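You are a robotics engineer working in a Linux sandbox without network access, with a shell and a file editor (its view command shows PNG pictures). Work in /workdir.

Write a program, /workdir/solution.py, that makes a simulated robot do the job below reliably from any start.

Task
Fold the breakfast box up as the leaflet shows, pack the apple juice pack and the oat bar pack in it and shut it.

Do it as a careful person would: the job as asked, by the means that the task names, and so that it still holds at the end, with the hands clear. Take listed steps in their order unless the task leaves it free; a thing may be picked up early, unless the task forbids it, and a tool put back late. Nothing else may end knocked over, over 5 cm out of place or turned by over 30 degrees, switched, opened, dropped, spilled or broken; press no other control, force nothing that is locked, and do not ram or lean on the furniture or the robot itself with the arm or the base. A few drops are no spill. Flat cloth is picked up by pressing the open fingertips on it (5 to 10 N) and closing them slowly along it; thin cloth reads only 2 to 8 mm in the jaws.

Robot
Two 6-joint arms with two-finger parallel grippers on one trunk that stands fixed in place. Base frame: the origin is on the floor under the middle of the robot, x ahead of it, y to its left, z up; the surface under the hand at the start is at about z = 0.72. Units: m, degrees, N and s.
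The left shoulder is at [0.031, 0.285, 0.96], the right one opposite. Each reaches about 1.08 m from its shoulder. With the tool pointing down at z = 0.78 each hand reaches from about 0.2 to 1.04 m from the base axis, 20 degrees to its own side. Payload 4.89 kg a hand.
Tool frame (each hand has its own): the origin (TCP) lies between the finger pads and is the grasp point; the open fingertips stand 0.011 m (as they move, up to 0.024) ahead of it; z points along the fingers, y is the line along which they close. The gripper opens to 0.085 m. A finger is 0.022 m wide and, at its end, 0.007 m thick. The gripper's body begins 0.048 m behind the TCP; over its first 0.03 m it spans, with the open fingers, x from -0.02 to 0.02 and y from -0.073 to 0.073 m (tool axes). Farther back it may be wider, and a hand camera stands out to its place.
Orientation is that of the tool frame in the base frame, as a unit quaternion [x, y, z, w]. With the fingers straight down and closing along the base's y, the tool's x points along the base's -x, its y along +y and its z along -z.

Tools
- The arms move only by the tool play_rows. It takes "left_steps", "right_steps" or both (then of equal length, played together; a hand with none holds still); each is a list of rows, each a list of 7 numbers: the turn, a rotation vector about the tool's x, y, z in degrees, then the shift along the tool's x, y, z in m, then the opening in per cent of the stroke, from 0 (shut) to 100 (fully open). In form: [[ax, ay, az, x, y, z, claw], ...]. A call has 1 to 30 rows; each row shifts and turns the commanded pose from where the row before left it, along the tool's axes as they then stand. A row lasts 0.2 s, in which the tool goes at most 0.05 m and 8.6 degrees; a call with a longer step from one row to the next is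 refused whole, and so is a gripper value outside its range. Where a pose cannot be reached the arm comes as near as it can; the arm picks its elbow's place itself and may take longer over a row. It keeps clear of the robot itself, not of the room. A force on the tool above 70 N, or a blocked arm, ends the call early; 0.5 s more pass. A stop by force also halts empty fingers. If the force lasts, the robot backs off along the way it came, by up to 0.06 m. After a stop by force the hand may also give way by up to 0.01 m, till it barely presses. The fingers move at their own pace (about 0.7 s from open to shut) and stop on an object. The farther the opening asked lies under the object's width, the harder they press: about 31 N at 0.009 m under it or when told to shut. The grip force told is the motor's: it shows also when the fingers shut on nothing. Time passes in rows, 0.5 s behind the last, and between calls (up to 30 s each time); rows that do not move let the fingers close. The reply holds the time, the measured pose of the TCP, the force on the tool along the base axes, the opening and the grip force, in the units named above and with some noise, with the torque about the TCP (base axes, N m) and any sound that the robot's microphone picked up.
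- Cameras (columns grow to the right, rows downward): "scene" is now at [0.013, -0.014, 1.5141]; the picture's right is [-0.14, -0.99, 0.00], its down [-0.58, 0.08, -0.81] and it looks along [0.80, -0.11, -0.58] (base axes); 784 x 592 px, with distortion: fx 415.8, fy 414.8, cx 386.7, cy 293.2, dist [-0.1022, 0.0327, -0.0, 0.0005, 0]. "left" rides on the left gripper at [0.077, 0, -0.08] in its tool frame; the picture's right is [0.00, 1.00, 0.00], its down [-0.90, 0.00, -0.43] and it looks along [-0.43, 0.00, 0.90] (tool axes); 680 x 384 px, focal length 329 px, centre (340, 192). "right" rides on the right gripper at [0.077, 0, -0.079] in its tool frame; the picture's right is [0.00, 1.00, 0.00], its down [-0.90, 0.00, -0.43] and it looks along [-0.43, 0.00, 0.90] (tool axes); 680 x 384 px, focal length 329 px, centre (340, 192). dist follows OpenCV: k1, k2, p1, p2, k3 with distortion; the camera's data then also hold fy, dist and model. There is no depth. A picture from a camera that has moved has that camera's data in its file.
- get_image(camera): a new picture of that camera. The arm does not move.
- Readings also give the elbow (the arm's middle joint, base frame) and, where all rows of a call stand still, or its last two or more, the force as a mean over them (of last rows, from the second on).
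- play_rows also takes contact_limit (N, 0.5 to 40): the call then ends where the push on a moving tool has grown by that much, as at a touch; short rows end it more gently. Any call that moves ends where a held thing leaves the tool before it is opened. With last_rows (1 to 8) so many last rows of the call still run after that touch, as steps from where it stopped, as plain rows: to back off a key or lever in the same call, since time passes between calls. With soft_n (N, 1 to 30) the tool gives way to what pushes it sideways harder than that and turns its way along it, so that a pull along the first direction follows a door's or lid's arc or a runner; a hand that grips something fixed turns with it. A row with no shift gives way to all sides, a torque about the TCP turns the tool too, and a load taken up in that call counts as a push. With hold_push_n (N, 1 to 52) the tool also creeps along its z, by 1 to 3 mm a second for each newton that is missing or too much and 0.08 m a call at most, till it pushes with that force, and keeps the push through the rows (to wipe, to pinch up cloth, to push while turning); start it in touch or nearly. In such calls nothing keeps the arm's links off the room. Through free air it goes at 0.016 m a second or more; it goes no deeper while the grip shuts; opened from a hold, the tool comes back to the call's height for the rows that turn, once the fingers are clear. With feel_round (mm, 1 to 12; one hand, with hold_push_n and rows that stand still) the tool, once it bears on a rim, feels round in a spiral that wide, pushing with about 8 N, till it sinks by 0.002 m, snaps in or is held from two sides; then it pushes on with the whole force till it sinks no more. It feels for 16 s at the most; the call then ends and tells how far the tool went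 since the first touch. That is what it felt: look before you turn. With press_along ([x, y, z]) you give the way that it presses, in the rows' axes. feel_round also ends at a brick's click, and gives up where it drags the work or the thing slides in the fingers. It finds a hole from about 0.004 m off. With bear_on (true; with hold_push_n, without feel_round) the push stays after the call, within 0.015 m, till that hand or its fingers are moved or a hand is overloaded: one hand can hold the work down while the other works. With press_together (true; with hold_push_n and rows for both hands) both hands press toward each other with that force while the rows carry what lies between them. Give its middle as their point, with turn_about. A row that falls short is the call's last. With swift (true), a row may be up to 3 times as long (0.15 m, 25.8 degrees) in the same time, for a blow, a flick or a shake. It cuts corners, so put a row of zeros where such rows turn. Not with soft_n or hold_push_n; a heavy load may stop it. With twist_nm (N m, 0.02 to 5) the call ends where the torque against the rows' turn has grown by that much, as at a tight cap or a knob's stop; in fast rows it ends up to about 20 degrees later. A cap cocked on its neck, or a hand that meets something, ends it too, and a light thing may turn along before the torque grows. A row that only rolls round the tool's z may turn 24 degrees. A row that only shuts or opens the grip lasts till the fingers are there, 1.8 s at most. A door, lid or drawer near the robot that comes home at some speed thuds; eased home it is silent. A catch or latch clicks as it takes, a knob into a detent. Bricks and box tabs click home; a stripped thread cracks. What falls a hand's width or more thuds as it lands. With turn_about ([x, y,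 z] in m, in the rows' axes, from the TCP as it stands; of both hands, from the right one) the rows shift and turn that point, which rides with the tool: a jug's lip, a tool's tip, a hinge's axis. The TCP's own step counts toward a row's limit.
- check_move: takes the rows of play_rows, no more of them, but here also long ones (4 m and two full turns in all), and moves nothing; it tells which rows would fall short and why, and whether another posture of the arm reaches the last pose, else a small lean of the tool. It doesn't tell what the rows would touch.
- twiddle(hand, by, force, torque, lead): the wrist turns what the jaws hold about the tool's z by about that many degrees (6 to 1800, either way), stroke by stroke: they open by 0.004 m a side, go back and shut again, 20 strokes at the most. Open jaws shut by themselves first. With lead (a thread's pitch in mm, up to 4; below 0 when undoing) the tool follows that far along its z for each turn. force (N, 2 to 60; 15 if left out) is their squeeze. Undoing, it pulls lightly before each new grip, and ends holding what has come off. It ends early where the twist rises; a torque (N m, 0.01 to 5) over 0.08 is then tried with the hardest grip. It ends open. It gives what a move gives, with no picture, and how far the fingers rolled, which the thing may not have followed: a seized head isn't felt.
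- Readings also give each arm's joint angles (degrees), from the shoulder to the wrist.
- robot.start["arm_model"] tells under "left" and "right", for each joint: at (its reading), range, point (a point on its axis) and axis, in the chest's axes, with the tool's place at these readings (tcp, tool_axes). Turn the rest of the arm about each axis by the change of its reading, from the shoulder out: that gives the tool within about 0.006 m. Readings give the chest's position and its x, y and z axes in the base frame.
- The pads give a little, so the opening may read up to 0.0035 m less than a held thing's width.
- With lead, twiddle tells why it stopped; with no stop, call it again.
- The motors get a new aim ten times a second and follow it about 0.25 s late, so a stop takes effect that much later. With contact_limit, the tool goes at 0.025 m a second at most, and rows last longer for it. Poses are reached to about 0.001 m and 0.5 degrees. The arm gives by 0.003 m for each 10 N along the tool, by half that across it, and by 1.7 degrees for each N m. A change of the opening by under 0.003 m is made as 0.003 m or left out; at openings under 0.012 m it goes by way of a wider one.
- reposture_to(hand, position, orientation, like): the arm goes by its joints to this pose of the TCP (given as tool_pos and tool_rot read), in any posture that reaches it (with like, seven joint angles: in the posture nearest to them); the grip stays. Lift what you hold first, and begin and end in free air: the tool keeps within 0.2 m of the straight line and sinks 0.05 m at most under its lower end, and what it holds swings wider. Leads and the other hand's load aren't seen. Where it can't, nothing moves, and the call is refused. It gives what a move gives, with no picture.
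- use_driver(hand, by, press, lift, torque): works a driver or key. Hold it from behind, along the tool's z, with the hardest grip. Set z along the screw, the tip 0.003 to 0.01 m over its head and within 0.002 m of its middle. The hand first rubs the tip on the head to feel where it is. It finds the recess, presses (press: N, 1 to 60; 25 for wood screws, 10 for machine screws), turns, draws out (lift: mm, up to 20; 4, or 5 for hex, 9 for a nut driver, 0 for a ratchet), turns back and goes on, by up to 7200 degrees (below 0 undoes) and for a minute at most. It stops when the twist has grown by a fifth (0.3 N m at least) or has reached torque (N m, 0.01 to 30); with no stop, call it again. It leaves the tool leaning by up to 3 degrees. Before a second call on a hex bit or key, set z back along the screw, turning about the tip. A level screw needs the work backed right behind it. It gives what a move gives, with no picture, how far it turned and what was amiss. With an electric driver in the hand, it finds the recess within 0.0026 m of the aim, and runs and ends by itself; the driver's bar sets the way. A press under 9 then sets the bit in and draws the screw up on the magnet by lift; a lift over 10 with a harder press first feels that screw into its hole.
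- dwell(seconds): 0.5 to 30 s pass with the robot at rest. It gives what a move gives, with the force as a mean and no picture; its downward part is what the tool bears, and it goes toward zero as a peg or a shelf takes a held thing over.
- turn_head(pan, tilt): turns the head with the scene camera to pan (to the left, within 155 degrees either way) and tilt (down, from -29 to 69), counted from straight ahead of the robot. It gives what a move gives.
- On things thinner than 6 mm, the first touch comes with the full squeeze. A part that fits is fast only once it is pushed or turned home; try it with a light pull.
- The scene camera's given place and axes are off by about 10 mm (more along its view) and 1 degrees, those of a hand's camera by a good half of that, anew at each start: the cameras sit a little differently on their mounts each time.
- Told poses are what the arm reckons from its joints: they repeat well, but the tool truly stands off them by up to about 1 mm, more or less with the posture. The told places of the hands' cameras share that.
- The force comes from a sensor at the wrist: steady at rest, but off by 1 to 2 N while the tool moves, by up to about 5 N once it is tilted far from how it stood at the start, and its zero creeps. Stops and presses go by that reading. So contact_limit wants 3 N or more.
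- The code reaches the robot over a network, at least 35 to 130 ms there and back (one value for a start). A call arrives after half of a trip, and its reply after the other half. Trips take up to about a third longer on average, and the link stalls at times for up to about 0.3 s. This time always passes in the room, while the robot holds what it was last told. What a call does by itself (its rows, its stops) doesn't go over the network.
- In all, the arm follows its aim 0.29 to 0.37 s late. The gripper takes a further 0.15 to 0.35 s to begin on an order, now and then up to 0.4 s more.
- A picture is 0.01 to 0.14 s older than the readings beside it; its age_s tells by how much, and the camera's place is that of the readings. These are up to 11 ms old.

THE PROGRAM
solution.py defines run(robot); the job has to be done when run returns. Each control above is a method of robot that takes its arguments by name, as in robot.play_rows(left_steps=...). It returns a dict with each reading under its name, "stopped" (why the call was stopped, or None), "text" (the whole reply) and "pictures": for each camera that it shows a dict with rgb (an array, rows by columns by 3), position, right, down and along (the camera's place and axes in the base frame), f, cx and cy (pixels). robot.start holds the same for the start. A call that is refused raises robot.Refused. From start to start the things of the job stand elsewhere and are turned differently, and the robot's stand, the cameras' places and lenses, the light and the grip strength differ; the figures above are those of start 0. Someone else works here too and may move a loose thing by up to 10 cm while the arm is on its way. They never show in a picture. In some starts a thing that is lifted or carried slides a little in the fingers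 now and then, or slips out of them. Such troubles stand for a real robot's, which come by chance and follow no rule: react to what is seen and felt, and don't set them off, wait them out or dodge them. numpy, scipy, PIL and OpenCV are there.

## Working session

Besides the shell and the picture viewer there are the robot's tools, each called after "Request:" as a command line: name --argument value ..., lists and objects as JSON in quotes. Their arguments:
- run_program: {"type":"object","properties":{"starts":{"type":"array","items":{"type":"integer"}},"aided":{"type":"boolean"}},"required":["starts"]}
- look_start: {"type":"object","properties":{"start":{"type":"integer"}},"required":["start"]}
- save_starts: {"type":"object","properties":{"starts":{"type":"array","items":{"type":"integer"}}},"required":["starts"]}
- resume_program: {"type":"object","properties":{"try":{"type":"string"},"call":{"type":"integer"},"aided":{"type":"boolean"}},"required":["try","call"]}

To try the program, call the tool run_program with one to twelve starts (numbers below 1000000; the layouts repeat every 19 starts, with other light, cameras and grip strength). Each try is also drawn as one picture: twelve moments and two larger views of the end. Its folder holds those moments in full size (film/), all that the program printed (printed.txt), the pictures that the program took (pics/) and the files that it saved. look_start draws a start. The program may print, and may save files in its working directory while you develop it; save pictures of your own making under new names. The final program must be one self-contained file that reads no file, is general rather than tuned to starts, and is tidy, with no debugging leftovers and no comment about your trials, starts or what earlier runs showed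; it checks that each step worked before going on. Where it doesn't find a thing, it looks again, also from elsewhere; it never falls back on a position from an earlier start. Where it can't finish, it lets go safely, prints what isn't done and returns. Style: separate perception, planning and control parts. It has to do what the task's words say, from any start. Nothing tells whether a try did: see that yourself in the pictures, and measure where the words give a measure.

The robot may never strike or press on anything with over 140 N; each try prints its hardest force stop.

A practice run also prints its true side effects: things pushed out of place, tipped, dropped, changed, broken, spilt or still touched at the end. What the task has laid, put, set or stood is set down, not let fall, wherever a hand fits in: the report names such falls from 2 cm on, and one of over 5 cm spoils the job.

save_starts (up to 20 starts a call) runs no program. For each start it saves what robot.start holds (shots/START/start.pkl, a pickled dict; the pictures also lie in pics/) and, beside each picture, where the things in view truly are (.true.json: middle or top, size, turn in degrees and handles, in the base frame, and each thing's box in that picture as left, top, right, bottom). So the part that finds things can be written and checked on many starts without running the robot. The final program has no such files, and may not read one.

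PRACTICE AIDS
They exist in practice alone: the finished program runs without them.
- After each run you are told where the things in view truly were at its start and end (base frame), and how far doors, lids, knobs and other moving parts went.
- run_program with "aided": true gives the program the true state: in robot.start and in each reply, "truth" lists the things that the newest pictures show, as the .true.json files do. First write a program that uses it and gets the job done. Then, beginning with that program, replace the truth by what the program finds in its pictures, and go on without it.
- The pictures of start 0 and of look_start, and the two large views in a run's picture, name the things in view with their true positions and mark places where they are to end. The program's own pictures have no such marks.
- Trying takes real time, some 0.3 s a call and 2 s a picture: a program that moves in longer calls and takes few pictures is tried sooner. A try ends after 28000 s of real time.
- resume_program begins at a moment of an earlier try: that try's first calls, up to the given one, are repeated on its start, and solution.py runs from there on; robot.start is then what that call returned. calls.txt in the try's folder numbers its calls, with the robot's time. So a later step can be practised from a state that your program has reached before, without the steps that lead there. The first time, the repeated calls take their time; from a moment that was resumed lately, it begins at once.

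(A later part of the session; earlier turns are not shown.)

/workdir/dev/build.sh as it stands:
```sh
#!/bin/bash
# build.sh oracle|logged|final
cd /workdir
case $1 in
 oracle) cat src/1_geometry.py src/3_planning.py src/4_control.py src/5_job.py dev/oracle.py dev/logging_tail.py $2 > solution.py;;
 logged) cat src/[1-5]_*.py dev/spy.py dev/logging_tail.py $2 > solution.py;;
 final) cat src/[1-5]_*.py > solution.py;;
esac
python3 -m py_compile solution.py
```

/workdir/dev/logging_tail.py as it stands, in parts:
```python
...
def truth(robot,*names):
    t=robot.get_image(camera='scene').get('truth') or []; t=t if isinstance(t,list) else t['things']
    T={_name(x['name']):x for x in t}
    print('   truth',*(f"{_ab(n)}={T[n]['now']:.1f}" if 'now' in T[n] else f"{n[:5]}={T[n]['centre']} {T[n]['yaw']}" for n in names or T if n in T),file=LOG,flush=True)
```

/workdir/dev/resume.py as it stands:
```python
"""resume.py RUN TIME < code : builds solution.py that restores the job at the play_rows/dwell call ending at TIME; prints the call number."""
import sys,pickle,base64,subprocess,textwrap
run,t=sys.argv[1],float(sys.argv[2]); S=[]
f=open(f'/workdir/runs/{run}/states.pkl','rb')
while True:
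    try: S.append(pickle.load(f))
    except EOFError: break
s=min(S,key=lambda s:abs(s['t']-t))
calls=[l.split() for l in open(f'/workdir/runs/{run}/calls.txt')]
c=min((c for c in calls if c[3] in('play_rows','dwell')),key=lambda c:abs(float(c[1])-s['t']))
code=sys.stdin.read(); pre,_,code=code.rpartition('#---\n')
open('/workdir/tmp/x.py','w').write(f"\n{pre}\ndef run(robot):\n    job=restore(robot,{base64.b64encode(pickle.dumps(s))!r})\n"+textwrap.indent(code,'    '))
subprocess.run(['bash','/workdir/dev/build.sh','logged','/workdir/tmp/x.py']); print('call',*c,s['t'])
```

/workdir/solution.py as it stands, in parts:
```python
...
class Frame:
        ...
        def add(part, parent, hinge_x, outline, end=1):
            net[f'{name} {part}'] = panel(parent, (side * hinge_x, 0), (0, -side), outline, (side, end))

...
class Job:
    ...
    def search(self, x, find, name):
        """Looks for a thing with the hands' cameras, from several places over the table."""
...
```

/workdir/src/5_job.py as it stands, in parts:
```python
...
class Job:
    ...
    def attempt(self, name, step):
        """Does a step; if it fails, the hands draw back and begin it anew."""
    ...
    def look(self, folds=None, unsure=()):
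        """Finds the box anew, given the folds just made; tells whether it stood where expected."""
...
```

```bash
cd /workdir/dev; python3 resume.py 079_start344 560.8 <<'E'
_ft,_lp=flap_tucking,lid_pressing
N=[0]
def flap_tucking(start):
    N[0]+=1
    return _ft(start)[:1] if N[0]==1 else _ft(start)
def lid_pressing():
    return _ft(0)[:1] if N[0]==1 else _lp()[:2] if N[0]==2 else _lp()
#---
job.look({'flap':54})
job.attempt('shutting the lid',job.shut_lid)
truth(robot,'lid','flap','left wing','right wing')
E
```

```text
call 397 560.8 s play_rows 560.8
```

Request:
resume_program --try "079_start344" --call 397 --aided true

```text
start 344: the program ran to its end; ended at 709 s after 75 calls; force stops 0; side effects: none; picture: runs/080_start344/film.png
truly, at the start (base frame, m): breakfast box middle [0.569, 0.065, 0.721], turned -102.0 degrees; apple juice pack middle [0.725, 0.303, 0.736], turned 83.0 degrees; breakfast box inside top [0.572, 0.064, 0.723], turned -102.0 degrees; oat bar pack middle [0.853, -0.128, 0.729], turned 166.0 degrees; breakfast box left front ear middle [0.504, 0.198, 0.721], turned to -0.0 degrees (shut 90.0, open 0.0); breakfast box left inner wall middle [0.612, 0.263, 0.721], turned to 0.0 degrees (shut 90.0, open 0.0); breakfast box left wall top middle [0.604, 0.227, 0.721], turned to 0.0 degrees (shut 90.0, open 0.0); breakfast box left outer wall middle [0.596, 0.19, 0.721], turned to -0.0 degrees (shut 90.0, open 0.0); breakfast box front wall middle [0.478, 0.085, 0.721], turned to 0.0 degrees (shut 90.0, open 0.0); breakfast box left back ear middle [0.684, 0.158, 0.721], turned to 0.0 degrees (shut 90.0, open 0.0); hopper lid middle [0.535, 0.5, 0.733], turned -80.0 degrees; green hopper middle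 [0.64, 0.515, 0.767], turned -83.0 degrees; breakfast box back wall middle [0.66, 0.044, 0.721], turned to -0.0 degrees (shut 90.0, open 0.0); breakfast box left lid wing middle [0.773, 0.13, 0.721], turned to 0.0 degrees (shut 90.0, open 0.0); paddle wheel middle [0.531, 0.603, 0.738], turned 8.0 degrees; breakfast box right front ear middle [0.453, -0.029, 0.721], turned to -0.0 degrees (shut 90.0, open 0.0)
truly, at the end (base frame, m): hopper lid middle [0.535, 0.5, 0.733], turned -80.0 degrees; green hopper middle [0.64, 0.515, 0.767], turned -83.0 degrees; paddle wheel middle [0.531, 0.603, 0.738], turned 8.0 degrees; breakfast box right wall top middle [0.558, -0.093, 0.79], turned to 93.6 degrees (shut 90.0, open 0.0); breakfast box left wall top middle [0.559, 0.087, 0.79], turned to 93.6 degrees (shut 90.0, open 0.0); chute middle [0.63, 0.62, 0.762], turned -85.0 degrees; breakfast box right outer wall middle [0.558, -0.096, 0.756], turned to 89.6 degrees (shut 90.0, open 0.0); breakfast box left outer wall middle [0.559, 0.091, 0.756], turned to 89.6 degrees (shut 90.0, open 0.0); breakfast box right lid wing middle [0.56, -0.085, 0.763], turned to 89.5 degrees (shut 90.0, open 0.0); breakfast box right inner wall middle [0.558, -0.089, 0.756], turned to 85.8 degrees (shut 90.0, open 0.0); breakfast box left lid wing middle [0.56, 0.079, 0.763], turned to 90.4 degrees (shut 90.0, open 0.0); breakfast box left inner wall middle [0.559, 0.084, 0.756], turned to 85.8 degrees (shut 90.0, open 0.0); breakfast box lid middle [0.559, -0.003, 0.789], turned to 91.1 degrees (shut 90.0, open 0.0); breakfast box tuck flap middle [0.502, -0.003, 0.756], turned to 88.5 degrees (shut 90.0, open 0.0); breakfast box front wall middle [0.499, -0.003, 0.756], turned to 89.4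 degrees (shut 90.0, open 0.0)
truly, parts that move: breakfast box left front ear turns from 90 (shut) to 0 (open) degrees: -0 at the start, -70.3 to 152.1 on the way, 89.5 at the end; breakfast box left inner wall turns from 90 (shut) to 0 (open) degrees: 0 at the start, 0 to 111 on the way, 85.8 at the end; breakfast box left wall top turns from 90 (shut) to 0 (open) degrees: 0 at the start, 0 to 94.8 on the way, 93.6 at the end; breakfast box left outer wall turns from 90 (shut) to 0 (open) degrees: -0 at the start, -0 to 90.3 on the way, 89.6 at the end; breakfast box front wall turns from 90 (shut) to 0 (open) degrees: 0 at the start, 0 to 158.8 on the way, 89.4 at the end; breakfast box left back ear turns from 90 (shut) to 0 (open) degrees: 0 at the start, -70.3 to 150.6 on the way, 89.5 at the end; breakfast box back wall turns from 90 (shut) to 0 (open) degrees: -0 at the start, -0.8 to 158.7 on the way, 90.4 at the end; breakfast box left lid wing turns from 90 (shut) to 0 (open) degrees: 0 at the start, 0 to 154.7 on the way, 90.4 at the end
Once more shutting the lid: the lid stands at 11 degrees.
Once more shutting the lid: the lid stands at 71 degrees.
```

```bash
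cd /workdir; grep -v '^   [0-9]' runs/080_start344/log.txt | cut -c1-170; grep 'shut_lid' runs/080_start344/log.txt | grep ' r n' | cut -c1-130 | tail -14
```

```text
561 #0 locate run 0.5559 -0.0012 -90.7 err -0.1 -0.2 0.3 l=-32/-33 f=54/53 lw=88/90 rw=87/90
589 #1 locate folding 0.5569 -0.0023 -91.1 err 0.9 0.7 -0.1 l=11/10 f=90/53 lw=86/90 rw=87/90
611 #2 locate reach 0.5564 -0.0027 -91.3 err 0.4 0.3 -0.3 l=11/10 f=90/53 lw=86/90 rw=85/90
615 #3 locate hold_rim 0.5564 -0.0027 -91.2 err 0.4 0.3 -0.2 l=11/10 f=90/53 lw=86/90 rw=86/90
646 #4 locate folding 0.5569 -0.0022 -91.0 err 0.9 0.8 0.0 l=71/69 f=95/104 lw=75/90 rw=75/90
667 #5 locate reach 0.5562 -0.0025 -91.2 err 0.2 0.5 -0.2 l=71/69 f=96/104 lw=90/90 rw=91/90
671 #6 locate hold_rim 0.5562 -0.0029 -91.3 err 0.2 0.1 -0.3 l=71/69 f=96/104 lw=90/90 rw=90/90
701 #7 locate folding 0.5588 -0.0029 -90.4 err 0.8 0.1 -0.4 l=94/91 f=84/88 lw=88/90 rw=89/90
   truth l=91.1 f=88.5 lw=90.4 rw=89.5
   588.9 stand_by:1528<shut_lid:1935 l n=12 e=[ 0.1 -0.4  0.5] F=[0.9, -0.1, 0.2] w=0.0 g=18.8 r n=12 e=[0.6 0.3 0.7] F=[-0.3, 0.9
   620.1 shut_lid:1928<attempt:1465 r n=18 e=[ 0.  -0.  -0.3] F=[-0.7, 0.5, -0.2] w=85.1 g=0.1  
   623.2 shut_lid:1929<attempt:1465 r n=9 e=[0.4 0.3 0.1] F=[0.6, 0.9, 1.1] w=78.5 g=0.4  
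   627.8 shut_lid:1930<attempt:1465 r n=19 e=[-1.9 -0.7  0.9] F=[-3.5, -1.2, 2.1] w=41.6 g=0.9  
   630.5 shut_lid:1931<attempt:1465 r n=7 e=[ 1.9 -0.2 -0.3] F=[0.9, 0.0, 2.0] w=66.7 g=1.5  
   641.0 shut_lid:1933<attempt:1465 r n=6 e=[-0.6 -0.4 -1. ] F=[-0.3, 0.4, -0.7] w=66.0 g=0.1  
   645.7 stand_by:1528<shut_lid:1935 l n=12 e=[ 0.9 -0.5 -0.1] F=[1.0, 0.3, 0.0] w=0.0 g=20.2 r n=12 e=[ 0.9  0.8 -0.7] F=[-0.3, 0
   676.1 shut_lid:1928<attempt:1469 r n=19 e=[-1.5  0.1  0.3] F=[-0.5, 0.5, -0.3] w=77.9 g=0.1  
   677.0 shut_lid:1929<attempt:1469 r n=1 e=[ 1.  -0.3 -0.2] F=[0.8, 0.5, 0.0] w=78.5 g=0.3  
   682.5 shut_lid:1930<attempt:1469 r n=19 e=[-1.8  0.6 -0.2] F=[-3.5, 0.0, 0.6] w=44.6 g=0.8  
   685.6 shut_lid:1931<attempt:1469 r n=12 e=[1.3 0.4 1. ] F=[-0.8, 0.9, 2.1] w=66.3 g=0.2  
   696.2 shut_lid:1933<attempt:1469 r n=7 e=[-0.2 -0.6 -1.1] F=[-0.2, 0.8, -1.0] w=66.3 g=0.0  
   700.9 stand_by:1528<shut_lid:1935 l n=12 e=[0.6 0.7 0.4] F=[1.2, -0.3, -0.2] w=0.0 g=18.1 r n=12 e=[ 0.7 -0.1  0.4] F=[-0.3, 0.
   709.4 park:1532<shut_lid:1937 l n=8 e=[ 0.3 -0.2  0.5] F=[0.7, 0.2, 0.1] w=85.1 g=0.1 r n=8 e=[0.5 0.8 1.1] F=[0.1, 0.5, -0.7] 
```

```bash
cd /workdir; bash dev/build.sh final; python3 - <<'E'
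import ast,re,collections
src=open('solution.py').read(); t=ast.parse(src)
words=collections.Counter(re.findall(r'[A-Za-z_]\w*',src))
names=set()
for n in ast.walk(t):
    if isinstance(n,(ast.FunctionDef,ast.ClassDef)): names.add(n.name)
    if isinstance(n,ast.Name) and isinstance(n.ctx,ast.Store): names.add(n.id)
    if isinstance(n,ast.Attribute) and isinstance(n.ctx,ast.Store): names.add(n.attr)
    if isinstance(n,ast.alias): names.add(n.asname or n.name)
    if isinstance(n,ast.arg): names.add(n.arg)
print('used once:',[n for n in names if words[n]<2])
for f in ast.walk(t):
    if isinstance(f,ast.FunctionDef):
        loads={n.id for n in ast.walk(f) if isinstance(n,ast.Name) and isinstance(n.ctx,ast.Load)}
        st={n.id for n in ast.walk(f) if isinstance(n,ast.Name) and isinstance(n.ctx,ast.Store)}|{a.arg for a in f.args.args}
        u=st-loads-{'_','self'}
        if u: print('unused in',f.name,u)
print('lines',src.count('\n'),'longest',max(map(len,src.split('\n'))))
print([l.strip()[:90] for l in src.split('\n') if re.search(r'open\(|truth|pickle|imwrite|TODO|debug|trial[s ]|\bstart \d',l)])
print([l.strip()[:100] for l in src.split('\n') if 'print(' in l and 'footprint' not in l and 'build_print' not in l])
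E
cp solution.py build/final_081.py; rm -rf build/src_081; mkdir build/src_081; cp src/*.py build/src_081/; python3 -c "
for s in (1001,2023,3050,4077,5104,6131,7158,8185,9212,10239,11266,12293): print(s,s%19,end='; ')"
```

```text
used once: ['run']
lines 1952 longest 116
['trial = lying.at(Frame(moved.x, moved.y, moved.yaw + swing))']
["print(f'Once more {name}: {trouble}.')", "print(f'A fold was cut short: {trouble}.')", "print(f'Gave up {name}: {trouble}.')", "print('Not done:', ', '.join(name for name, _ in steps[number:]) + '.')", "print('The box is folded, packed and shut.')"]
1001 13; 2023 9; 3050 10; 4077 11; 5104 12; 6131 13; 7158 14; 8185 15; 9212 16; 10239 17; 11266 18; 12293 0; 
```

```bash
cd /workdir; sed -i 's/\btrial\b/nudged/g' src/2_perception.py; grep -n nudged src/2_perception.py; bash dev/build.sh final; cp solution.py build/final_081.py; cp src/*.py build/src_081/; md5sum solution.py; tail -18 solution.py
```

```text
368:                    nudged = lying.at(Frame(moved.x, moved.y, moved.yaw + swing))
369:                    merit = self.merit(nudged)
371:                        best, lying, improved = merit, nudged, True
a9c1f5dd8fde9097c319e9eeb3a7f4a4  solution.py
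            self.stand_by()
            self.arms.wait(5)
        self.park()


def run(robot):
    job = Job(robot)
    steps = job.steps()
    for number, (name, step) in enumerate(steps):
        try:
            job.attempt(name, step)
        except (Trouble, robot.Refused) as trouble:
            print(f'Gave up {name}: {trouble}.')
            print('Not done:', ', '.join(name for name, _ in steps[number:]) + '.')
            with suppress(Trouble, robot.Refused):
                job.withdraw()
            return
    print('The box is folded, packed and shut.')
```

Request:
run_program --starts '[1007,2034,3042,4088,5134,6104,7169,8177,9147,19009,47510,171011]'

```text
start 1007: the program ran to its end; ended at 689 s after 464 calls; force stops 0; side effects: none; picture: runs/081_start1007/film.png
truly, at the start (base frame, m): breakfast box middle [0.676, -0.177, 0.721], turned -78.0 degrees; apple juice pack middle [0.702, 0.248, 0.736], turned -157.0 degrees; breakfast box inside top [0.68, -0.176, 0.723], turned -78.0 degrees; oat bar pack middle [0.939, -0.37, 0.729], turned -48.0 degrees; breakfast box right front ear middle [0.609, -0.309, 0.721], turned to -0.0 degrees (shut 90.0, open 0.0); breakfast box left inner wall middle [0.635, 0.022, 0.721], turned to 0.0 degrees (shut 90.0, open 0.0); breakfast box right inner wall middle [0.717, -0.376, 0.721], turned to 0.0 degrees (shut 90.0, open 0.0); breakfast box right wall top middle [0.709, -0.339, 0.721], turned to 0.0 degrees (shut 90.0, open 0.0); breakfast box left wall top middle [0.643, -0.014, 0.721], turned to 0.0 degrees (shut 90.0, open 0.0); breakfast box right outer wall middle [0.701, -0.302, 0.721], turned to -0.0 degrees (shut 90.0, open 0.0); breakfast box left front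 ear middle [0.562, -0.081, 0.721], turned to -0.0 degrees (shut 90.0, open 0.0); breakfast box left outer wall middle [0.65, -0.051, 0.721], turned to -0.0 degrees (shut 90.0, open 0.0); breakfast box front wall middle [0.585, -0.195, 0.721], turned to 0.0 degrees (shut 90.0, open 0.0); breakfast box left back ear middle [0.743, -0.044, 0.721], turned to 0.0 degrees (shut 90.0, open 0.0); breakfast box right back ear middle [0.789, -0.272, 0.721], turned to 0.0 degrees (shut 90.0, open 0.0); hopper lid middle [0.585, 0.35, 0.733], turned -80.0 degrees
truly, at the end (base frame, m): paddle wheel middle [0.581, 0.453, 0.738], turned 8.0 degrees; hopper lid middle [0.585, 0.35, 0.733], turned -80.0 degrees; green hopper middle [0.69, 0.365, 0.767], turned -83.0 degrees; chute middle [0.68, 0.47, 0.762], turned -85.0 degrees; breakfast box right wall top middle [0.59, -0.093, 0.79], turned to 92.6 degrees (shut 90.0, open 0.0); breakfast box left wall top middle [0.591, 0.087, 0.79], turned to 93.7 degrees (shut 90.0, open 0.0); breakfast box right outer wall middle [0.59, -0.096, 0.756], turned to 89.6 degrees (shut 90.0, open 0.0); breakfast box left outer wall middle [0.591, 0.091, 0.756], turned to 89.6 degrees (shut 90.0, open 0.0); breakfast box right lid wing middle [0.591, -0.085, 0.762], turned to 89.2 degrees (shut 90.0, open 0.0); breakfast box right inner wall middle [0.59, -0.089, 0.756], turned to 86.8 degrees (shut 90.0, open 0.0); breakfast box left inner wall middle [0.591, 0.083, 0.756], turned to 85.7 degrees (shut 90.0, open 0.0); breakfast box left lid wing middle [0.592, 0.078, 0.762], turned to 91.6 degrees (shut 90.0, open 0.0); breakfast box lid middle [0.591, -0.003, 0.788], turned to 91.2 degrees (shut 90.0, open 0.0); breakfast box front wall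 middle [0.531, -0.003, 0.756], turned to 89.3 degrees (shut 90.0, open 0.0); breakfast box tuck flap middle [0.534, -0.003, 0.755], turned to 88.4 degrees (shut 90.0, open 0.0)
truly, parts that move: breakfast box right front ear turns from 90 (shut) to 0 (open) degrees: -0 at the start, -68.5 to 154.9 on the way, 89.5 at the end; breakfast box left inner wall turns from 90 (shut) to 0 (open) degrees: 0 at the start, 0 to 106.7 on the way, 85.7 at the end; breakfast box right inner wall turns from 90 (shut) to 0 (open) degrees: 0 at the start, 0 to 110.4 on the way, 86.8 at the end; breakfast box right wall top turns from 90 (shut) to 0 (open) degrees: 0 at the start, 0 to 99.1 on the way, 92.6 at the end; breakfast box left wall top turns from 90 (shut) to 0 (open) degrees: 0 at the start, 0 to 99.3 on the way, 93.7 at the end; breakfast box right outer wall turns from 90 (shut) to 0 (open) degrees: -0 at the start, -0 to 90.3 on the way, 89.6 at the end; breakfast box left front ear turns from 90 (shut) to 0 (open) degrees: -0 at the start, -68.5 to 152.4 on the way, 89.5 at the end; breakfast box left outer wall turns from 90 (shut) to 0 (open) degrees: -0 at the start, -0 to 90.4 on the way, 89.6 at the end
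The box is folded, packed and shut.

start 2034: the program ran to its end; ended at 699 s after 502 calls; force stops 0; side effects: none; picture: runs/081_start2034/film.png
truly, at the start (base frame, m): breakfast box middle [0.774, -0.029, 0.721], turned 152.0 degrees; apple juice pack middle [0.794, 0.243, 0.736], turned 140.0 degrees; breakfast box inside top [0.772, -0.033, 0.723], turned 152.0 degrees; oat bar pack middle [0.883, -0.341, 0.729], turned 172.0 degrees; breakfast box tuck flap middle [0.645, -0.271, 0.721], turned to -0.0 degrees (shut 90.0, open 0.0); breakfast box lid middle [0.687, -0.193, 0.721], turned to -0.0 degrees (shut 90.0, open 0.0); breakfast box right lid wing middle [0.592, -0.142, 0.721], turned to 0.0 degrees (shut 90.0, open 0.0); breakfast box back wall middle [0.73, -0.112, 0.721], turned to -0.0 degrees (shut 90.0, open 0.0); breakfast box left lid wing middle [0.781, -0.244, 0.721], turned to 0.0 degrees (shut 90.0, open 0.0); breakfast box right back ear middle [0.628, -0.056, 0.721], turned to 0.0 degrees (shut 90.0, open 0.0); breakfast box right inner wall middle [0.595, 0.067, 0.721], turned to 0.0 degrees (shut 90.0, open 0.0); breakfast box right wall top middle [0.628, 0.049, 0.721], turned to 0.0 degrees (shut 90.0, open 0.0); breakfast box left back ear middle [0.833, -0.166, 0.721], turned to 0.0 degrees (shut 90.0, open 0.0); breakfast box right outer wall middle [0.661, 0.031, 0.721], turned to -0.0 degrees (shut 90.0, open 0.0); breakfast box right front ear middle [0.715, 0.107, 0.721], turned to -0.0 degrees (shut 90.0, open 0.0); hopper lid middle [0.635, 0.4, 0.733], turned -80.0 degrees
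truly, at the end (base frame, m): hopper lid middle [0.635, 0.4, 0.733], turned -80.0 degrees; paddle wheel middle [0.631, 0.503, 0.738], turned 8.0 degrees; green hopper middle [0.74, 0.415, 0.767], turned -83.0 degrees; chute middle [0.73, 0.52, 0.762], turned -85.0 degrees; breakfast box right wall top middle [0.64, -0.092, 0.791], turned to 89.1 degrees (shut 90.0, open 0.0); breakfast box left wall top middle [0.641, 0.088, 0.79], turned to 93.6 degrees (shut 90.0, open 0.0); breakfast box right front ear middle [0.607, -0.092, 0.755], turned to 89.5 degrees (shut 90.0, open 0.0); breakfast box right outer wall middle [0.64, -0.095, 0.756], turned to 89.6 degrees (shut 90.0, open 0.0); breakfast box left outer wall middle [0.641, 0.092, 0.756], turned to 89.6 degrees (shut 90.0, open 0.0); breakfast box right inner wall middle [0.64, -0.088, 0.757], turned to 90.3 degrees (shut 90.0, open 0.0); breakfast box right lid wing middle [0.641, -0.084, 0.762], turned to 90.2 degrees (shut 90.0, open 0.0); breakfast box left inner wall middle [0.641, 0.084, 0.756], turned to 85.8 degrees (shut 90.0, open 0.0); breakfast box left lid wing middle [0.642, 0.079, 0.762], turned to 91.9 degrees (shut 90.0, open 0.0)
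truly, parts that move: breakfast box tuck flap turns from 90 (shut) to 0 (open) degrees: -0 at the start, -0 to 104.8 on the way, 88.4 at the end; breakfast box lid turns from 90 (shut) to 0 (open) degrees: -0 at the start, -65 to 91.2 on the way, 91.2 at the end; breakfast box right lid wing turns from 90 (shut) to 0 (open) degrees: 0 at the start, 0 to 154.4 on the way, 90.2 at the end; breakfast box back wall turns from 90 (shut) to 0 (open) degrees: -0 at the start, -0.8 to 158.5 on the way, 91.1 at the end; breakfast box left lid wing turns from 90 (shut) to 0 (open) degrees: 0 at the start, 0 to 157.4 on the way, 91.9 at the end; breakfast box right back ear turns from 90 (shut) to 0 (open) degrees: 0 at the start, -63.8 to 148.9 on the way, 89.5 at the end; breakfast box right inner wall turns from 90 (shut) to 0 (open) degrees: 0 at the start, 0 to 110.2 on the way, 90.3 at the end; breakfast box right wall top turns from 90 (shut) to 0 (open) degrees: 0 at the start, 0 to 99.1 on the way, 89.1 at the end
The box is folded, packed and shut.

start 3042: the program ran to its end; ended at 633 s after 441 calls; force stops 0; side effects: none; picture: runs/081_start3042/film.png
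truly, at the start (base frame, m): breakfast box middle [0.569, 0.065, 0.721], turned -102.0 degrees; apple juice pack middle [0.725, 0.303, 0.736], turned 83.0 degrees; breakfast box inside top [0.572, 0.064, 0.723], turned -102.0 degrees; oat bar pack middle [0.853, -0.128, 0.729], turned 166.0 degrees; breakfast box left inner wall middle [0.612, 0.263, 0.721], turned to 0.0 degrees (shut 90.0, open 0.0); breakfast box left wall top middle [0.604, 0.227, 0.721], turned to 0.0 degrees (shut 90.0, open 0.0); breakfast box left outer wall middle [0.596, 0.19, 0.721], turned to -0.0 degrees (shut 90.0, open 0.0); breakfast box left front ear middle [0.504, 0.198, 0.721], turned to -0.0 degrees (shut 90.0, open 0.0); breakfast box left back ear middle [0.684, 0.158, 0.721], turned to 0.0 degrees (shut 90.0, open 0.0); breakfast box right inner wall middle [0.525, -0.134, 0.721], turned to 0.0 degrees (shut 90.0, open 0.0); breakfast box right wall top middle [0.533, -0.097, 0.721], turned to 0.0 degrees (shut 90.0, open 0.0); breakfast box right back ear middle [0.633, -0.069, 0.721], turned to 0.0 degrees (shut 90.0, open 0.0); breakfast box right outer wall middle [0.541, -0.06, 0.721], turned to -0.0 degrees (shut 90.0, open 0.0); green hopper middle [0.64, 0.515, 0.767], turned -83.0 degrees; breakfast box right lid wing middle [0.727, -0.081, 0.721], turned to 0.0 degrees (shut 90.0, open 0.0); breakfast box front wall middle [0.478, 0.085, 0.721], turned to 0.0 degrees (shut 90.0, open 0.0)
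truly, at the end (base frame, m): hopper lid middle [0.535, 0.5, 0.733], turned -80.0 degrees; green hopper middle [0.64, 0.515, 0.767], turned -83.0 degrees; paddle wheel middle [0.531, 0.603, 0.738], turned 8.0 degrees; breakfast box right wall top middle [0.553, -0.095, 0.79], turned to 93.0 degrees (shut 90.0, open 0.0); breakfast box left wall top middle [0.553, 0.086, 0.79], turned to 93.5 degrees (shut 90.0, open 0.0); chute middle [0.63, 0.62, 0.762], turned -85.0 degrees; breakfast box right outer wall middle [0.553, -0.098, 0.756], turned to 89.6 degrees (shut 90.0, open 0.0); breakfast box right lid wing middle [0.554, -0.086, 0.762], turned to 90.2 degrees (shut 90.0, open 0.0); breakfast box right inner wall middle [0.553, -0.091, 0.756], turned to 86.4 degrees (shut 90.0, open 0.0); breakfast box left outer wall middle [0.553, 0.089, 0.756], turned to 89.6 degrees (shut 90.0, open 0.0); breakfast box left lid wing middle [0.554, 0.078, 0.762], turned to 90.2 degrees (shut 90.0, open 0.0); breakfast box left inner wall middle [0.553, 0.082, 0.756], turned to 85.9 degrees (shut 90.0, open 0.0); breakfast box lid middle [0.553, -0.004, 0.788], turned to 91.2 degrees (shut 90.0, open 0.0); breakfast box front wall middle [0.494, -0.004, 0.756], turned to 89.3 degrees (shut 90.0, open 0.0); breakfast box tuck flap middle [0.497, -0.004, 0.755], turned to 88.4 degrees (shut 90.0, open 0.0)
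truly, parts that move: breakfast box left inner wall turns from 90 (shut) to 0 (open) degrees: 0 at the start, 0 to 109.3 on the way, 85.9 at the end; breakfast box left wall top turns from 90 (shut) to 0 (open) degrees: 0 at the start, 0 to 99.1 on the way, 93.5 at the end; breakfast box left outer wall turns from 90 (shut) to 0 (open) degrees: -0 at the start, -0 to 90.4 on the way, 89.6 at the end; breakfast box left front ear turns from 90 (shut) to 0 (open) degrees: -0 at the start, -69.6 to 151.6 on the way, 89.5 at the end; breakfast box left back ear turns from 90 (shut) to 0 (open) degrees: 0 at the start, -70.7 to 149.7 on the way, 89.5 at the end; breakfast box right inner wall turns from 90 (shut) to 0 (open) degrees: 0 at the start, 0 to 108.9 on the way, 86.4 at the end; breakfast box right wall top turns from 90 (shut) to 0 (open) degrees: 0 at the start, 0 to 98.9 on the way, 93 at the end; breakfast box right back ear turns from 90 (shut) to 0 (open) degrees: 0 at the start, -64.9 to 147.9 on the way, 89.5 at the end
The box is folded, packed and shut.

start 4088: the program ran to its end; ended at 603 s after 424 calls; force stops 0; side effects: none; picture: runs/081_start4088/film.png
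truly, at the start (base frame, m): breakfast box middle [0.626, 0.136, 0.721], turned -88.0 degrees; apple juice pack middle [0.742, 0.36, 0.736], turned 171.0 degrees; breakfast box inside top [0.63, 0.136, 0.723], turned -88.0 degrees; oat bar pack middle [0.782, -0.174, 0.729], turned -166.0 degrees; breakfast box left wall top middle [0.621, 0.302, 0.721], turned to 0.0 degrees (shut 90.0, open 0.0); breakfast box left inner wall middle [0.62, 0.339, 0.721], turned to 0.0 degrees (shut 90.0, open 0.0); breakfast box left outer wall middle [0.623, 0.264, 0.721], turned to -0.0 degrees (shut 90.0, open 0.0); breakfast box left front ear middle [0.531, 0.249, 0.721], turned to -0.0 degrees (shut 90.0, open 0.0); breakfast box left back ear middle [0.715, 0.255, 0.721], turned to 0.0 degrees (shut 90.0, open 0.0); breakfast box right inner wall middle [0.633, -0.067, 0.721], turned to 0.0 degrees (shut 90.0, open 0.0); breakfast box right wall top middle [0.632, -0.03, 0.721], turned to 0.0 degrees (shut 90.0, open 0.0); breakfast box right front ear middle [0.538, 0.017, 0.721], turned to -0.0 degrees (shut 90.0, open 0.0); breakfast box right outer wall middle [0.63, 0.008, 0.721], turned to -0.0 degrees (shut 90.0, open 0.0); breakfast box front wall middle [0.533, 0.133, 0.721], turned to 0.0 degrees (shut 90.0, open 0.0); breakfast box back wall middle [0.72, 0.139, 0.721], turned to -0.0 degrees (shut 90.0, open 0.0); breakfast box left lid wing middle [0.809, 0.249, 0.721], turned to 0.0 degrees (shut 90.0, open 0.0)
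truly, at the end (base frame, m): breakfast box middle [0.586, -0.001, 0.721], turned -90.0 degrees; apple juice pack middle [0.742, 0.36, 0.736], turned 171.0 degrees; breakfast box inside top [0.59, -0.001, 0.723], turned -90.0 degrees; oat bar pack middle [0.626, -0.002, 0.732], turned -90.0 degrees; hopper lid middle [0.585, 0.55, 0.733], turned -80.0 degrees; green hopper middle [0.69, 0.565, 0.767], turned -83.0 degrees; breakfast box right wall top middle [0.585, -0.092, 0.79], turned to 93.7 degrees (shut 90.0, open 0.0); breakfast box left wall top middle [0.587, 0.089, 0.79], turned to 93.7 degrees (shut 90.0, open 0.0); breakfast box right lid wing middle [0.675, -0.11, 0.839], turned to 0.0 degrees (shut 90.0, open 0.0); breakfast box left lid wing middle [0.677, 0.106, 0.839], turned to 0.0 degrees (shut 90.0, open 0.0); breakfast box right front ear middle [0.553, -0.091, 0.755], turned to 89.5 degrees (shut 90.0, open 0.0); breakfast box right outer wall middle [0.585, -0.095, 0.756], turned to 89.6 degrees (shut 90.0, open 0.0); breakfast box left outer wall middle [0.587, 0.092, 0.756], turned to 89.6 degrees (shut 90.0, open 0.0); paddle wheel middle [0.581, 0.653, 0.738], turned 8.0 degrees; breakfast box right inner wall middle [0.585, -0.088, 0.756], turned to 85.7 degrees (shut 90.0, open 0.0); breakfast box left inner wall middle [0.587, 0.085, 0.756], turned to 85.7 degrees (shut 90.0, open 0.0)
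truly, parts that move: breakfast box left wall top turns from 90 (shut) to 0 (open) degrees: 0 at the start, 0 to 99.4 on the way, 93.7 at the end; breakfast box left inner wall turns from 90 (shut) to 0 (open) degrees: 0 at the start, 0 to 106 on the way, 85.7 at the end; breakfast box left outer wall turns from 90 (shut) to 0 (open) degrees: -0 at the start, -0 to 90.3 on the way, 89.6 at the end; breakfast box left front ear turns from 90 (shut) to 0 (open) degrees: -0 at the start, -68.7 to 153 on the way, 89.5 at the end; breakfast box left back ear turns from 90 (shut) to 0 (open) degrees: 0 at the start, -72.1 to 148.4 on the way, 89.5 at the end; breakfast box right inner wall turns from 90 (shut) to 0 (open) degrees: 0 at the start, 0 to 110.1 on the way, 85.7 at the end; breakfast box right wall top turns from 90 (shut) to 0 (open) degrees: 0 at the start, 0 to 98.7 on the way, 93.7 at the end; breakfast box right front ear turns from 90 (shut) to 0 (open) degrees: -0 at the start, -68.7 to 153.5 on the way, 89.5 at the end
Once more packing the oat bar: the oat bar pack is not in the box.
Once more packing the oat bar: the oat bar pack is not to be seen.
Gave up packing the oat bar: the oat bar pack is not to be seen.
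Not done: packing the oat bar, packing the apple juice, folding the right wing, folding the left wing, folding the flap, shutting the lid.

start 5134: the program ran to its end; ended at 768 s after 517 calls; force stops 0; side effects: none; picture: runs/081_start5134/film.png
truly, at the start (base frame, m): breakfast box middle [0.636, 0.121, 0.721], turned -58.0 degrees; apple juice pack middle [0.729, 0.4, 0.736], turned -26.0 degrees; breakfast box inside top [0.639, 0.123, 0.723], turned -58.0 degrees; oat bar pack middle [0.648, -0.206, 0.729], turned -173.0 degrees; breakfast box left inner wall middle [0.529, 0.294, 0.721], turned to 0.0 degrees (shut 90.0, open 0.0); breakfast box left wall top middle [0.549, 0.262, 0.721], turned to 0.0 degrees (shut 90.0, open 0.0); breakfast box left outer wall middle [0.569, 0.23, 0.721], turned to -0.0 degrees (shut 90.0, open 0.0); breakfast box left back ear middle [0.653, 0.268, 0.721], turned to 0.0 degrees (shut 90.0, open 0.0); hopper lid middle [0.585, 0.55, 0.733], turned -80.0 degrees; breakfast box left front ear middle [0.496, 0.172, 0.721], turned to -0.0 degrees (shut 90.0, open 0.0); green hopper middle [0.69, 0.565, 0.767], turned -83.0 degrees; breakfast box right front ear middle [0.618, -0.026, 0.721], turned to -0.0 degrees (shut 90.0, open 0.0); breakfast box left lid wing middle [0.737, 0.31, 0.721], turned to 0.0 degrees (shut 90.0, open 0.0); breakfast box right inner wall middle [0.742, -0.052, 0.721], turned to 0.0 degrees (shut 90.0, open 0.0); breakfast box right wall top middle [0.723, -0.02, 0.721], turned to 0.0 degrees (shut 90.0, open 0.0); breakfast box right outer wall middle [0.703, 0.012, 0.721], turned to -0.0 degrees (shut 90.0, open 0.0)
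truly, at the end (base frame, m): hopper lid middle [0.585, 0.55, 0.733], turned -80.0 degrees; green hopper middle [0.69, 0.565, 0.767], turned -83.0 degrees; breakfast box right wall top middle [0.591, -0.093, 0.79], turned to 93.1 degrees (shut 90.0, open 0.0); breakfast box left wall top middle [0.593, 0.087, 0.79], turned to 93.6 degrees (shut 90.0, open 0.0); breakfast box right outer wall middle [0.591, -0.097, 0.756], turned to 89.6 degrees (shut 90.0, open 0.0); breakfast box right inner wall middle [0.591, -0.09, 0.756], turned to 86.3 degrees (shut 90.0, open 0.0); breakfast box right lid wing middle [0.592, -0.085, 0.762], turned to 91.3 degrees (shut 90.0, open 0.0); paddle wheel middle [0.581, 0.653, 0.738], turned 8.0 degrees; breakfast box left outer wall middle [0.593, 0.09, 0.756], turned to 89.6 degrees (shut 90.0, open 0.0); breakfast box left lid wing middle [0.594, 0.079, 0.762], turned to 89.3 degrees (shut 90.0, open 0.0); breakfast box left inner wall middle [0.593, 0.083, 0.756], turned to 85.7 degrees (shut 90.0, open 0.0); chute middle [0.68, 0.67, 0.762], turned -85.0 degrees; breakfast box lid middle [0.592, -0.003, 0.788], turned to 91.2 degrees (shut 90.0, open 0.0); breakfast box front wall middle [0.533, -0.002, 0.756], turned to 89.3 degrees (shut 90.0, open 0.0); breakfast box tuck flap middle [0.536, -0.002, 0.755], turned to 88.4 degrees (shut 90.0, open 0.0)
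truly, parts that move: breakfast box left inner wall turns from 90 (shut) to 0 (open) degrees: 0 at the start, 0 to 99.9 on the way, 85.7 at the end; breakfast box left wall top turns from 90 (shut) to 0 (open) degrees: 0 at the start, 0 to 99.2 on the way, 93.6 at the end; breakfast box left outer wall turns from 90 (shut) to 0 (open) degrees: -0 at the start, -0 to 90.3 on the way, 89.6 at the end; breakfast box left back ear turns from 90 (shut) to 0 (open) degrees: 0 at the start, -72 to 149 on the way, 89.5 at the end; breakfast box left front ear turns from 90 (shut) to 0 (open) degrees: -0 at the start, -71.7 to 150.9 on the way, 89.5 at the end; breakfast box right front ear turns from 90 (shut) to 0 (open) degrees: -0 at the start, -71.7 to 155.1 on the way, 89.5 at the end; breakfast box left lid wing turns from 90 (shut) to 0 (open) degrees: 0 at the start, 0 to 153.3 on the way, 89.3 at the end; breakfast box right inner wall turns from 90 (shut) to 0 (open) degrees: 0 at the start, 0 to 110 on the way, 86.3 at the end
The box is folded, packed and shut.

start 6104: the program ran to its end; ended at 680 s after 452 calls; force stops 0; side effects: none; picture: runs/081_start6104/film.png
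truly, at the start (base frame, m): breakfast box middle [0.687, -0.039, 0.721], turned -89.0 degrees; apple juice pack middle [0.734, 0.388, 0.736], turned -99.0 degrees; breakfast box inside top [0.691, -0.039, 0.723], turned -89.0 degrees; oat bar pack middle [0.843, -0.302, 0.729], turned -100.0 degrees; breakfast box right front ear middle [0.597, -0.157, 0.721], turned to -0.0 degrees (shut 90.0, open 0.0); breakfast box right inner wall middle [0.69, -0.242, 0.721], turned to 0.0 degrees (shut 90.0, open 0.0); breakfast box right wall top middle [0.69, -0.205, 0.721], turned to 0.0 degrees (shut 90.0, open 0.0); breakfast box right outer wall middle [0.689, -0.167, 0.721], turned to -0.0 degrees (shut 90.0, open 0.0); breakfast box left inner wall middle [0.683, 0.164, 0.721], turned to 0.0 degrees (shut 90.0, open 0.0); breakfast box left wall top middle [0.683, 0.127, 0.721], turned to 0.0 degrees (shut 90.0, open 0.0); breakfast box left outer wall middle [0.684, 0.089, 0.721], turned to -0.0 degrees (shut 90.0, open 0.0); breakfast box front wall middle [0.593, -0.041, 0.721], turned to 0.0 degrees (shut 90.0, open 0.0); breakfast box right back ear middle [0.781, -0.153, 0.721], turned to 0.0 degrees (shut 90.0, open 0.0); breakfast box left front ear middle [0.592, 0.076, 0.721], turned to -0.0 degrees (shut 90.0, open 0.0); breakfast box left back ear middle [0.777, 0.079, 0.721], turned to 0.0 degrees (shut 90.0, open 0.0); breakfast box back wall middle [0.78, -0.037, 0.721], turned to -0.0 degrees (shut 90.0, open 0.0)
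truly, at the end (base frame, m): hopper lid middle [0.585, 0.5, 0.733], turned -80.0 degrees; green hopper middle [0.69, 0.515, 0.767], turned -83.0 degrees; paddle wheel middle [0.581, 0.603, 0.738], turned 8.0 degrees; breakfast box right wall top middle [0.59, -0.093, 0.79], turned to 93.5 degrees (shut 90.0, open 0.0); breakfast box left wall top middle [0.591, 0.088, 0.79], turned to 92.4 degrees (shut 90.0, open 0.0); breakfast box right outer wall middle [0.59, -0.096, 0.756], turned to 89.6 degrees (shut 90.0, open 0.0); breakfast box left outer wall middle [0.591, 0.091, 0.756], turned to 89.6 degrees (shut 90.0, open 0.0); breakfast box right lid wing middle [0.591, -0.084, 0.762], turned to 90.2 degrees (shut 90.0, open 0.0); breakfast box right inner wall middle [0.59, -0.089, 0.756], turned to 85.9 degrees (shut 90.0, open 0.0); chute middle [0.68, 0.62, 0.762], turned -85.0 degrees; breakfast box left inner wall middle [0.591, 0.084, 0.756], turned to 87.0 degrees (shut 90.0, open 0.0); breakfast box left lid wing middle [0.592, 0.079, 0.762], turned to 90.6 degrees (shut 90.0, open 0.0); breakfast box lid middle [0.591, -0.003, 0.788], turned to 91.2 degrees (shut 90.0, open 0.0); breakfast box front wall middle [0.531, -0.002, 0.756], turned to 89.3 degrees (shut 90.0, open 0.0); breakfast box tuck flap middle [0.534, -0.002, 0.755], turned to 88.4 degrees (shut 90.0, open 0.0)
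truly, parts that move: breakfast box right front ear turns from 90 (shut) to 0 (open) degrees: -0 at the start, -70.2 to 154.8 on the way, 89.5 at the end; breakfast box right inner wall turns from 90 (shut) to 0 (open) degrees: 0 at the start, 0 to 109.7 on the way, 85.9 at the end; breakfast box right wall top turns from 90 (shut) to 0 (open) degrees: 0 at the start, 0 to 99.1 on the way, 93.5 at the end; breakfast box right outer wall turns from 90 (shut) to 0 (open) degrees: -0 at the start, -0 to 90.3 on the way, 89.6 at the end; breakfast box left inner wall turns from 90 (shut) to 0 (open) degrees: 0 at the start, 0 to 109.3 on the way, 87 at the end; breakfast box left wall top turns from 90 (shut) to 0 (open) degrees: 0 at the start, 0 to 99 on the way, 92.4 at the end; breakfast box left outer wall turns from 90 (shut) to 0 (open) degrees: -0 at the start, -0 to 90.3 on the way, 89.6 at the end; breakfast box front wall turns from 90 (shut) to 0 (open) degrees: 0 at the start, 0 to 158.8 on the way, 89.3 at the end
The box is folded, packed and shut.

start 7169: the program ran to its end; ended at 627 s after 425 calls; force stops 0; side effects: none; picture: runs/081_start7169/film.png
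truly, at the start (base frame, m): breakfast box middle [0.628, 0.075, 0.721], turned -93.0 degrees; apple juice pack middle [0.676, 0.404, 0.736], turned 17.0 degrees; breakfast box inside top [0.632, 0.074, 0.723], turned -93.0 degrees; oat bar pack middle [0.888, -0.26, 0.729], turned -136.0 degrees; breakfast box right inner wall middle [0.615, -0.128, 0.721], turned to 0.0 degrees (shut 90.0, open 0.0); breakfast box right wall top middle [0.618, -0.091, 0.721], turned to 0.0 degrees (shut 90.0, open 0.0); breakfast box left inner wall middle [0.64, 0.277, 0.721], turned to 0.0 degrees (shut 90.0, open 0.0); breakfast box right outer wall middle [0.62, -0.053, 0.721], turned to -0.0 degrees (shut 90.0, open 0.0); breakfast box left front ear middle [0.543, 0.196, 0.721], turned to -0.0 degrees (shut 90.0, open 0.0); breakfast box left wall top middle [0.638, 0.24, 0.721], turned to 0.0 degrees (shut 90.0, open 0.0); breakfast box right back ear middle [0.713, -0.047, 0.721], turned to 0.0 degrees (shut 90.0, open 0.0); green hopper middle [0.64, 0.515, 0.767], turned -83.0 degrees; hopper lid middle [0.535, 0.5, 0.733], turned -80.0 degrees; breakfast box left outer wall middle [0.636, 0.202, 0.721], turned to -0.0 degrees (shut 90.0, open 0.0); breakfast box right front ear middle [0.529, -0.036, 0.721], turned to -0.0 degrees (shut 90.0, open 0.0); breakfast box right lid wing middle [0.807, -0.044, 0.721], turned to 0.0 degrees (shut 90.0, open 0.0)
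truly, at the end (base frame, m): hopper lid middle [0.535, 0.5, 0.733], turned -80.0 degrees; green hopper middle [0.64, 0.515, 0.767], turned -83.0 degrees; paddle wheel middle [0.531, 0.603, 0.738], turned 8.0 degrees; breakfast box right wall top middle [0.554, -0.092, 0.79], turned to 93.0 degrees (shut 90.0, open 0.0); breakfast box left wall top middle [0.555, 0.088, 0.79], turned to 93.7 degrees (shut 90.0, open 0.0); chute middle [0.63, 0.62, 0.762], turned -85.0 degrees; breakfast box right outer wall middle [0.554, -0.096, 0.756], turned to 89.6 degrees (shut 90.0, open 0.0); breakfast box left outer wall middle [0.555, 0.091, 0.756], turned to 89.6 degrees (shut 90.0, open 0.0); breakfast box right lid wing middle [0.556, -0.085, 0.762], turned to 89.2 degrees (shut 90.0, open 0.0); breakfast box right inner wall middle [0.554, -0.089, 0.756], turned to 86.4 degrees (shut 90.0, open 0.0); breakfast box left inner wall middle [0.555, 0.084, 0.756], turned to 85.7 degrees (shut 90.0, open 0.0); breakfast box left lid wing middle [0.556, 0.079, 0.762], turned to 91.0 degrees (shut 90.0, open 0.0); breakfast box lid middle [0.555, -0.002, 0.788], turned to 91.2 degrees (shut 90.0, open 0.0); breakfast box front wall middle [0.495, -0.002, 0.756], turned to 89.3 degrees (shut 90.0, open 0.0); breakfast box tuck flap middle [0.498, -0.002, 0.755], turned to 88.4 degrees (shut 90.0, open 0.0)
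truly, parts that move: breakfast box right inner wall turns from 90 (shut) to 0 (open) degrees: 0 at the start, 0 to 110 on the way, 86.4 at the end; breakfast box right wall top turns from 90 (shut) to 0 (open) degrees: 0 at the start, 0 to 99.1 on the way, 93 at the end; breakfast box left inner wall turns from 90 (shut) to 0 (open) degrees: 0 at the start, 0 to 109.9 on the way, 85.7 at the end; breakfast box right outer wall turns from 90 (shut) to 0 (open) degrees: -0 at the start, -0 to 90.4 on the way, 89.6 at the end; breakfast box left front ear turns from 90 (shut) to 0 (open) degrees: -0 at the start, -70.5 to 151.8 on the way, 89.5 at the end; breakfast box left wall top turns from 90 (shut) to 0 (open) degrees: 0 at the start, 0 to 99.1 on the way, 93.7 at the end; breakfast box right back ear turns from 90 (shut) to 0 (open) degrees: 0 at the start, -63.6 to 147.1 on the way, 89.5 at the end; breakfast box left outer wall turns from 90 (shut) to 0 (open) degrees: -0 at the start, -0 to 90.4 on the way, 89.6 at the end
The box is folded, packed and shut.

start 8177: the program ran to its end; ended at 643 s after 439 calls; force stops 0; side effects: none; picture: runs/081_start8177/film.png
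truly, at the start (base frame, m): breakfast box middle [0.634, -0.075, 0.721], turned -66.0 degrees; apple juice pack middle [0.888, 0.182, 0.736], turned 40.0 degrees; breakfast box inside top [0.638, -0.073, 0.723], turned -66.0 degrees; oat bar pack middle [0.827, -0.408, 0.729], turned 159.0 degrees; paddle wheel middle [0.581, 0.503, 0.738], turned 8.0 degrees; chute middle [0.68, 0.52, 0.762], turned -85.0 degrees; hopper lid middle [0.585, 0.4, 0.733], turned -80.0 degrees; green hopper middle [0.69, 0.415, 0.767], turned -83.0 degrees; breakfast box right inner wall middle [0.717, -0.26, 0.721], turned to 0.0 degrees (shut 90.0, open 0.0); breakfast box right wall top middle [0.701, -0.226, 0.721], turned to 0.0 degrees (shut 90.0, open 0.0); breakfast box right front ear middle [0.597, -0.219, 0.721], turned to -0.0 degrees (shut 90.0, open 0.0); dispenser stand middle [0.747, 0.7, 0.772], turned -90.0 degrees; paddle wheel middle [0.579, 0.883, 0.738], turned -8.0 degrees; breakfast box right outer wall middle [0.686, -0.192, 0.721], turned to -0.0 degrees (shut 90.0, open 0.0)
truly, at the end (base frame, m): hopper lid middle [0.585, 0.4, 0.733], turned -80.0 degrees; paddle wheel middle [0.581, 0.503, 0.738], turned 8.0 degrees; green hopper middle [0.69, 0.415, 0.767], turned -83.0 degrees; chute middle [0.68, 0.52, 0.762], turned -85.0 degrees; breakfast box right wall top middle [0.593, -0.092, 0.79], turned to 93.6 degrees (shut 90.0, open 0.0); breakfast box left wall top middle [0.594, 0.089, 0.791], turned to 88.5 degrees (shut 90.0, open 0.0); breakfast box right outer wall middle [0.593, -0.095, 0.756], turned to 89.6 degrees (shut 90.0, open 0.0); breakfast box left outer wall middle [0.594, 0.092, 0.756], turned to 89.6 degrees (shut 90.0, open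 0.0); breakfast box right lid wing middle [0.595, -0.084, 0.763], turned to 89.1 degrees (shut 90.0, open 0.0); breakfast box right inner wall middle [0.593, -0.088, 0.756], turned to 85.8 degrees (shut 90.0, open 0.0); breakfast box left inner wall middle [0.594, 0.085, 0.757], turned to 90.9 degrees (shut 90.0, open 0.0); breakfast box left lid wing middle [0.595, 0.08, 0.763], turned to 91.1 degrees (shut 90.0, open 0.0); breakfast box lid middle [0.594, -0.002, 0.788], turned to 91.0 degrees (shut 90.0, open 0.0); breakfast box front wall middle [0.534, -0.002, 0.756], turned to 89.3 degrees (shut 90.0, open 0.0)
truly, parts that move: breakfast box right inner wall turns from 90 (shut) to 0 (open) degrees: 0 at the start, 0 to 99.7 on the way, 85.8 at the end; breakfast box right wall top turns from 90 (shut) to 0 (open) degrees: 0 at the start, 0 to 99.1 on the way, 93.6 at the end; breakfast box right front ear turns from 90 (shut) to 0 (open) degrees: -0 at the start, -70.2 to 154.3 on the way, 89.5 at the end; breakfast box right outer wall turns from 90 (shut) to 0 (open) degrees: -0 at the start, -0 to 90.3 on the way, 89.6 at the end; breakfast box front wall turns from 90 (shut) to 0 (open) degrees: 0 at the start, 0 to 158.8 on the way, 89.3 at the end; breakfast box left inner wall turns from 90 (shut) to 0 (open) degrees: 0 at the start, 0 to 116.5 on the way, 90.9 at the end; breakfast box left wall top turns from 90 (shut) to 0 (open) degrees: 0 at the start, 0 to 89.7 on the way, 88.5 at the end; breakfast box left outer wall turns from 90 (shut) to 0 (open) degrees: -0 at the start, -0 to 90.3 on the way, 89.6 at the end
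The box is folded, packed and shut.

start 9147: the program ran to its end; ended at 603 s after 429 calls; force stops 0; side effects: none; picture: runs/081_start9147/film.png
truly, at the start (base frame, m): breakfast box middle [0.635, 0.081, 0.721], turned -78.0 degrees; apple juice pack middle [0.915, 0.263, 0.736], turned 177.0 degrees; breakfast box inside top [0.639, 0.082, 0.723], turned -78.0 degrees; oat bar pack middle [0.94, -0.204, 0.729], turned 28.0 degrees; breakfast box left inner wall middle [0.594, 0.28, 0.721], turned to 0.0 degrees (shut 90.0, open 0.0); breakfast box left wall top middle [0.602, 0.243, 0.721], turned to 0.0 degrees (shut 90.0, open 0.0); breakfast box left outer wall middle [0.609, 0.206, 0.721], turned to -0.0 degrees (shut 90.0, open 0.0); breakfast box left back ear middle [0.702, 0.214, 0.721], turned to 0.0 degrees (shut 90.0, open 0.0); hopper lid middle [0.585, 0.5, 0.733], turned -80.0 degrees; green hopper middle [0.69, 0.515, 0.767], turned -83.0 degrees; breakfast box left front ear middle [0.521, 0.176, 0.721], turned to -0.0 degrees (shut 90.0, open 0.0); breakfast box left lid wing middle [0.795, 0.224, 0.721], turned to 0.0 degrees (shut 90.0, open 0.0); paddle wheel middle [0.581, 0.603, 0.738], turned 8.0 degrees; breakfast box back wall middle [0.727, 0.1, 0.721], turned to -0.0 degrees (shut 90.0, open 0.0); breakfast box front wall middle [0.544, 0.062, 0.721], turned to 0.0 degrees (shut 90.0, open 0.0); chute middle [0.68, 0.62, 0.762], turned -85.0 degrees
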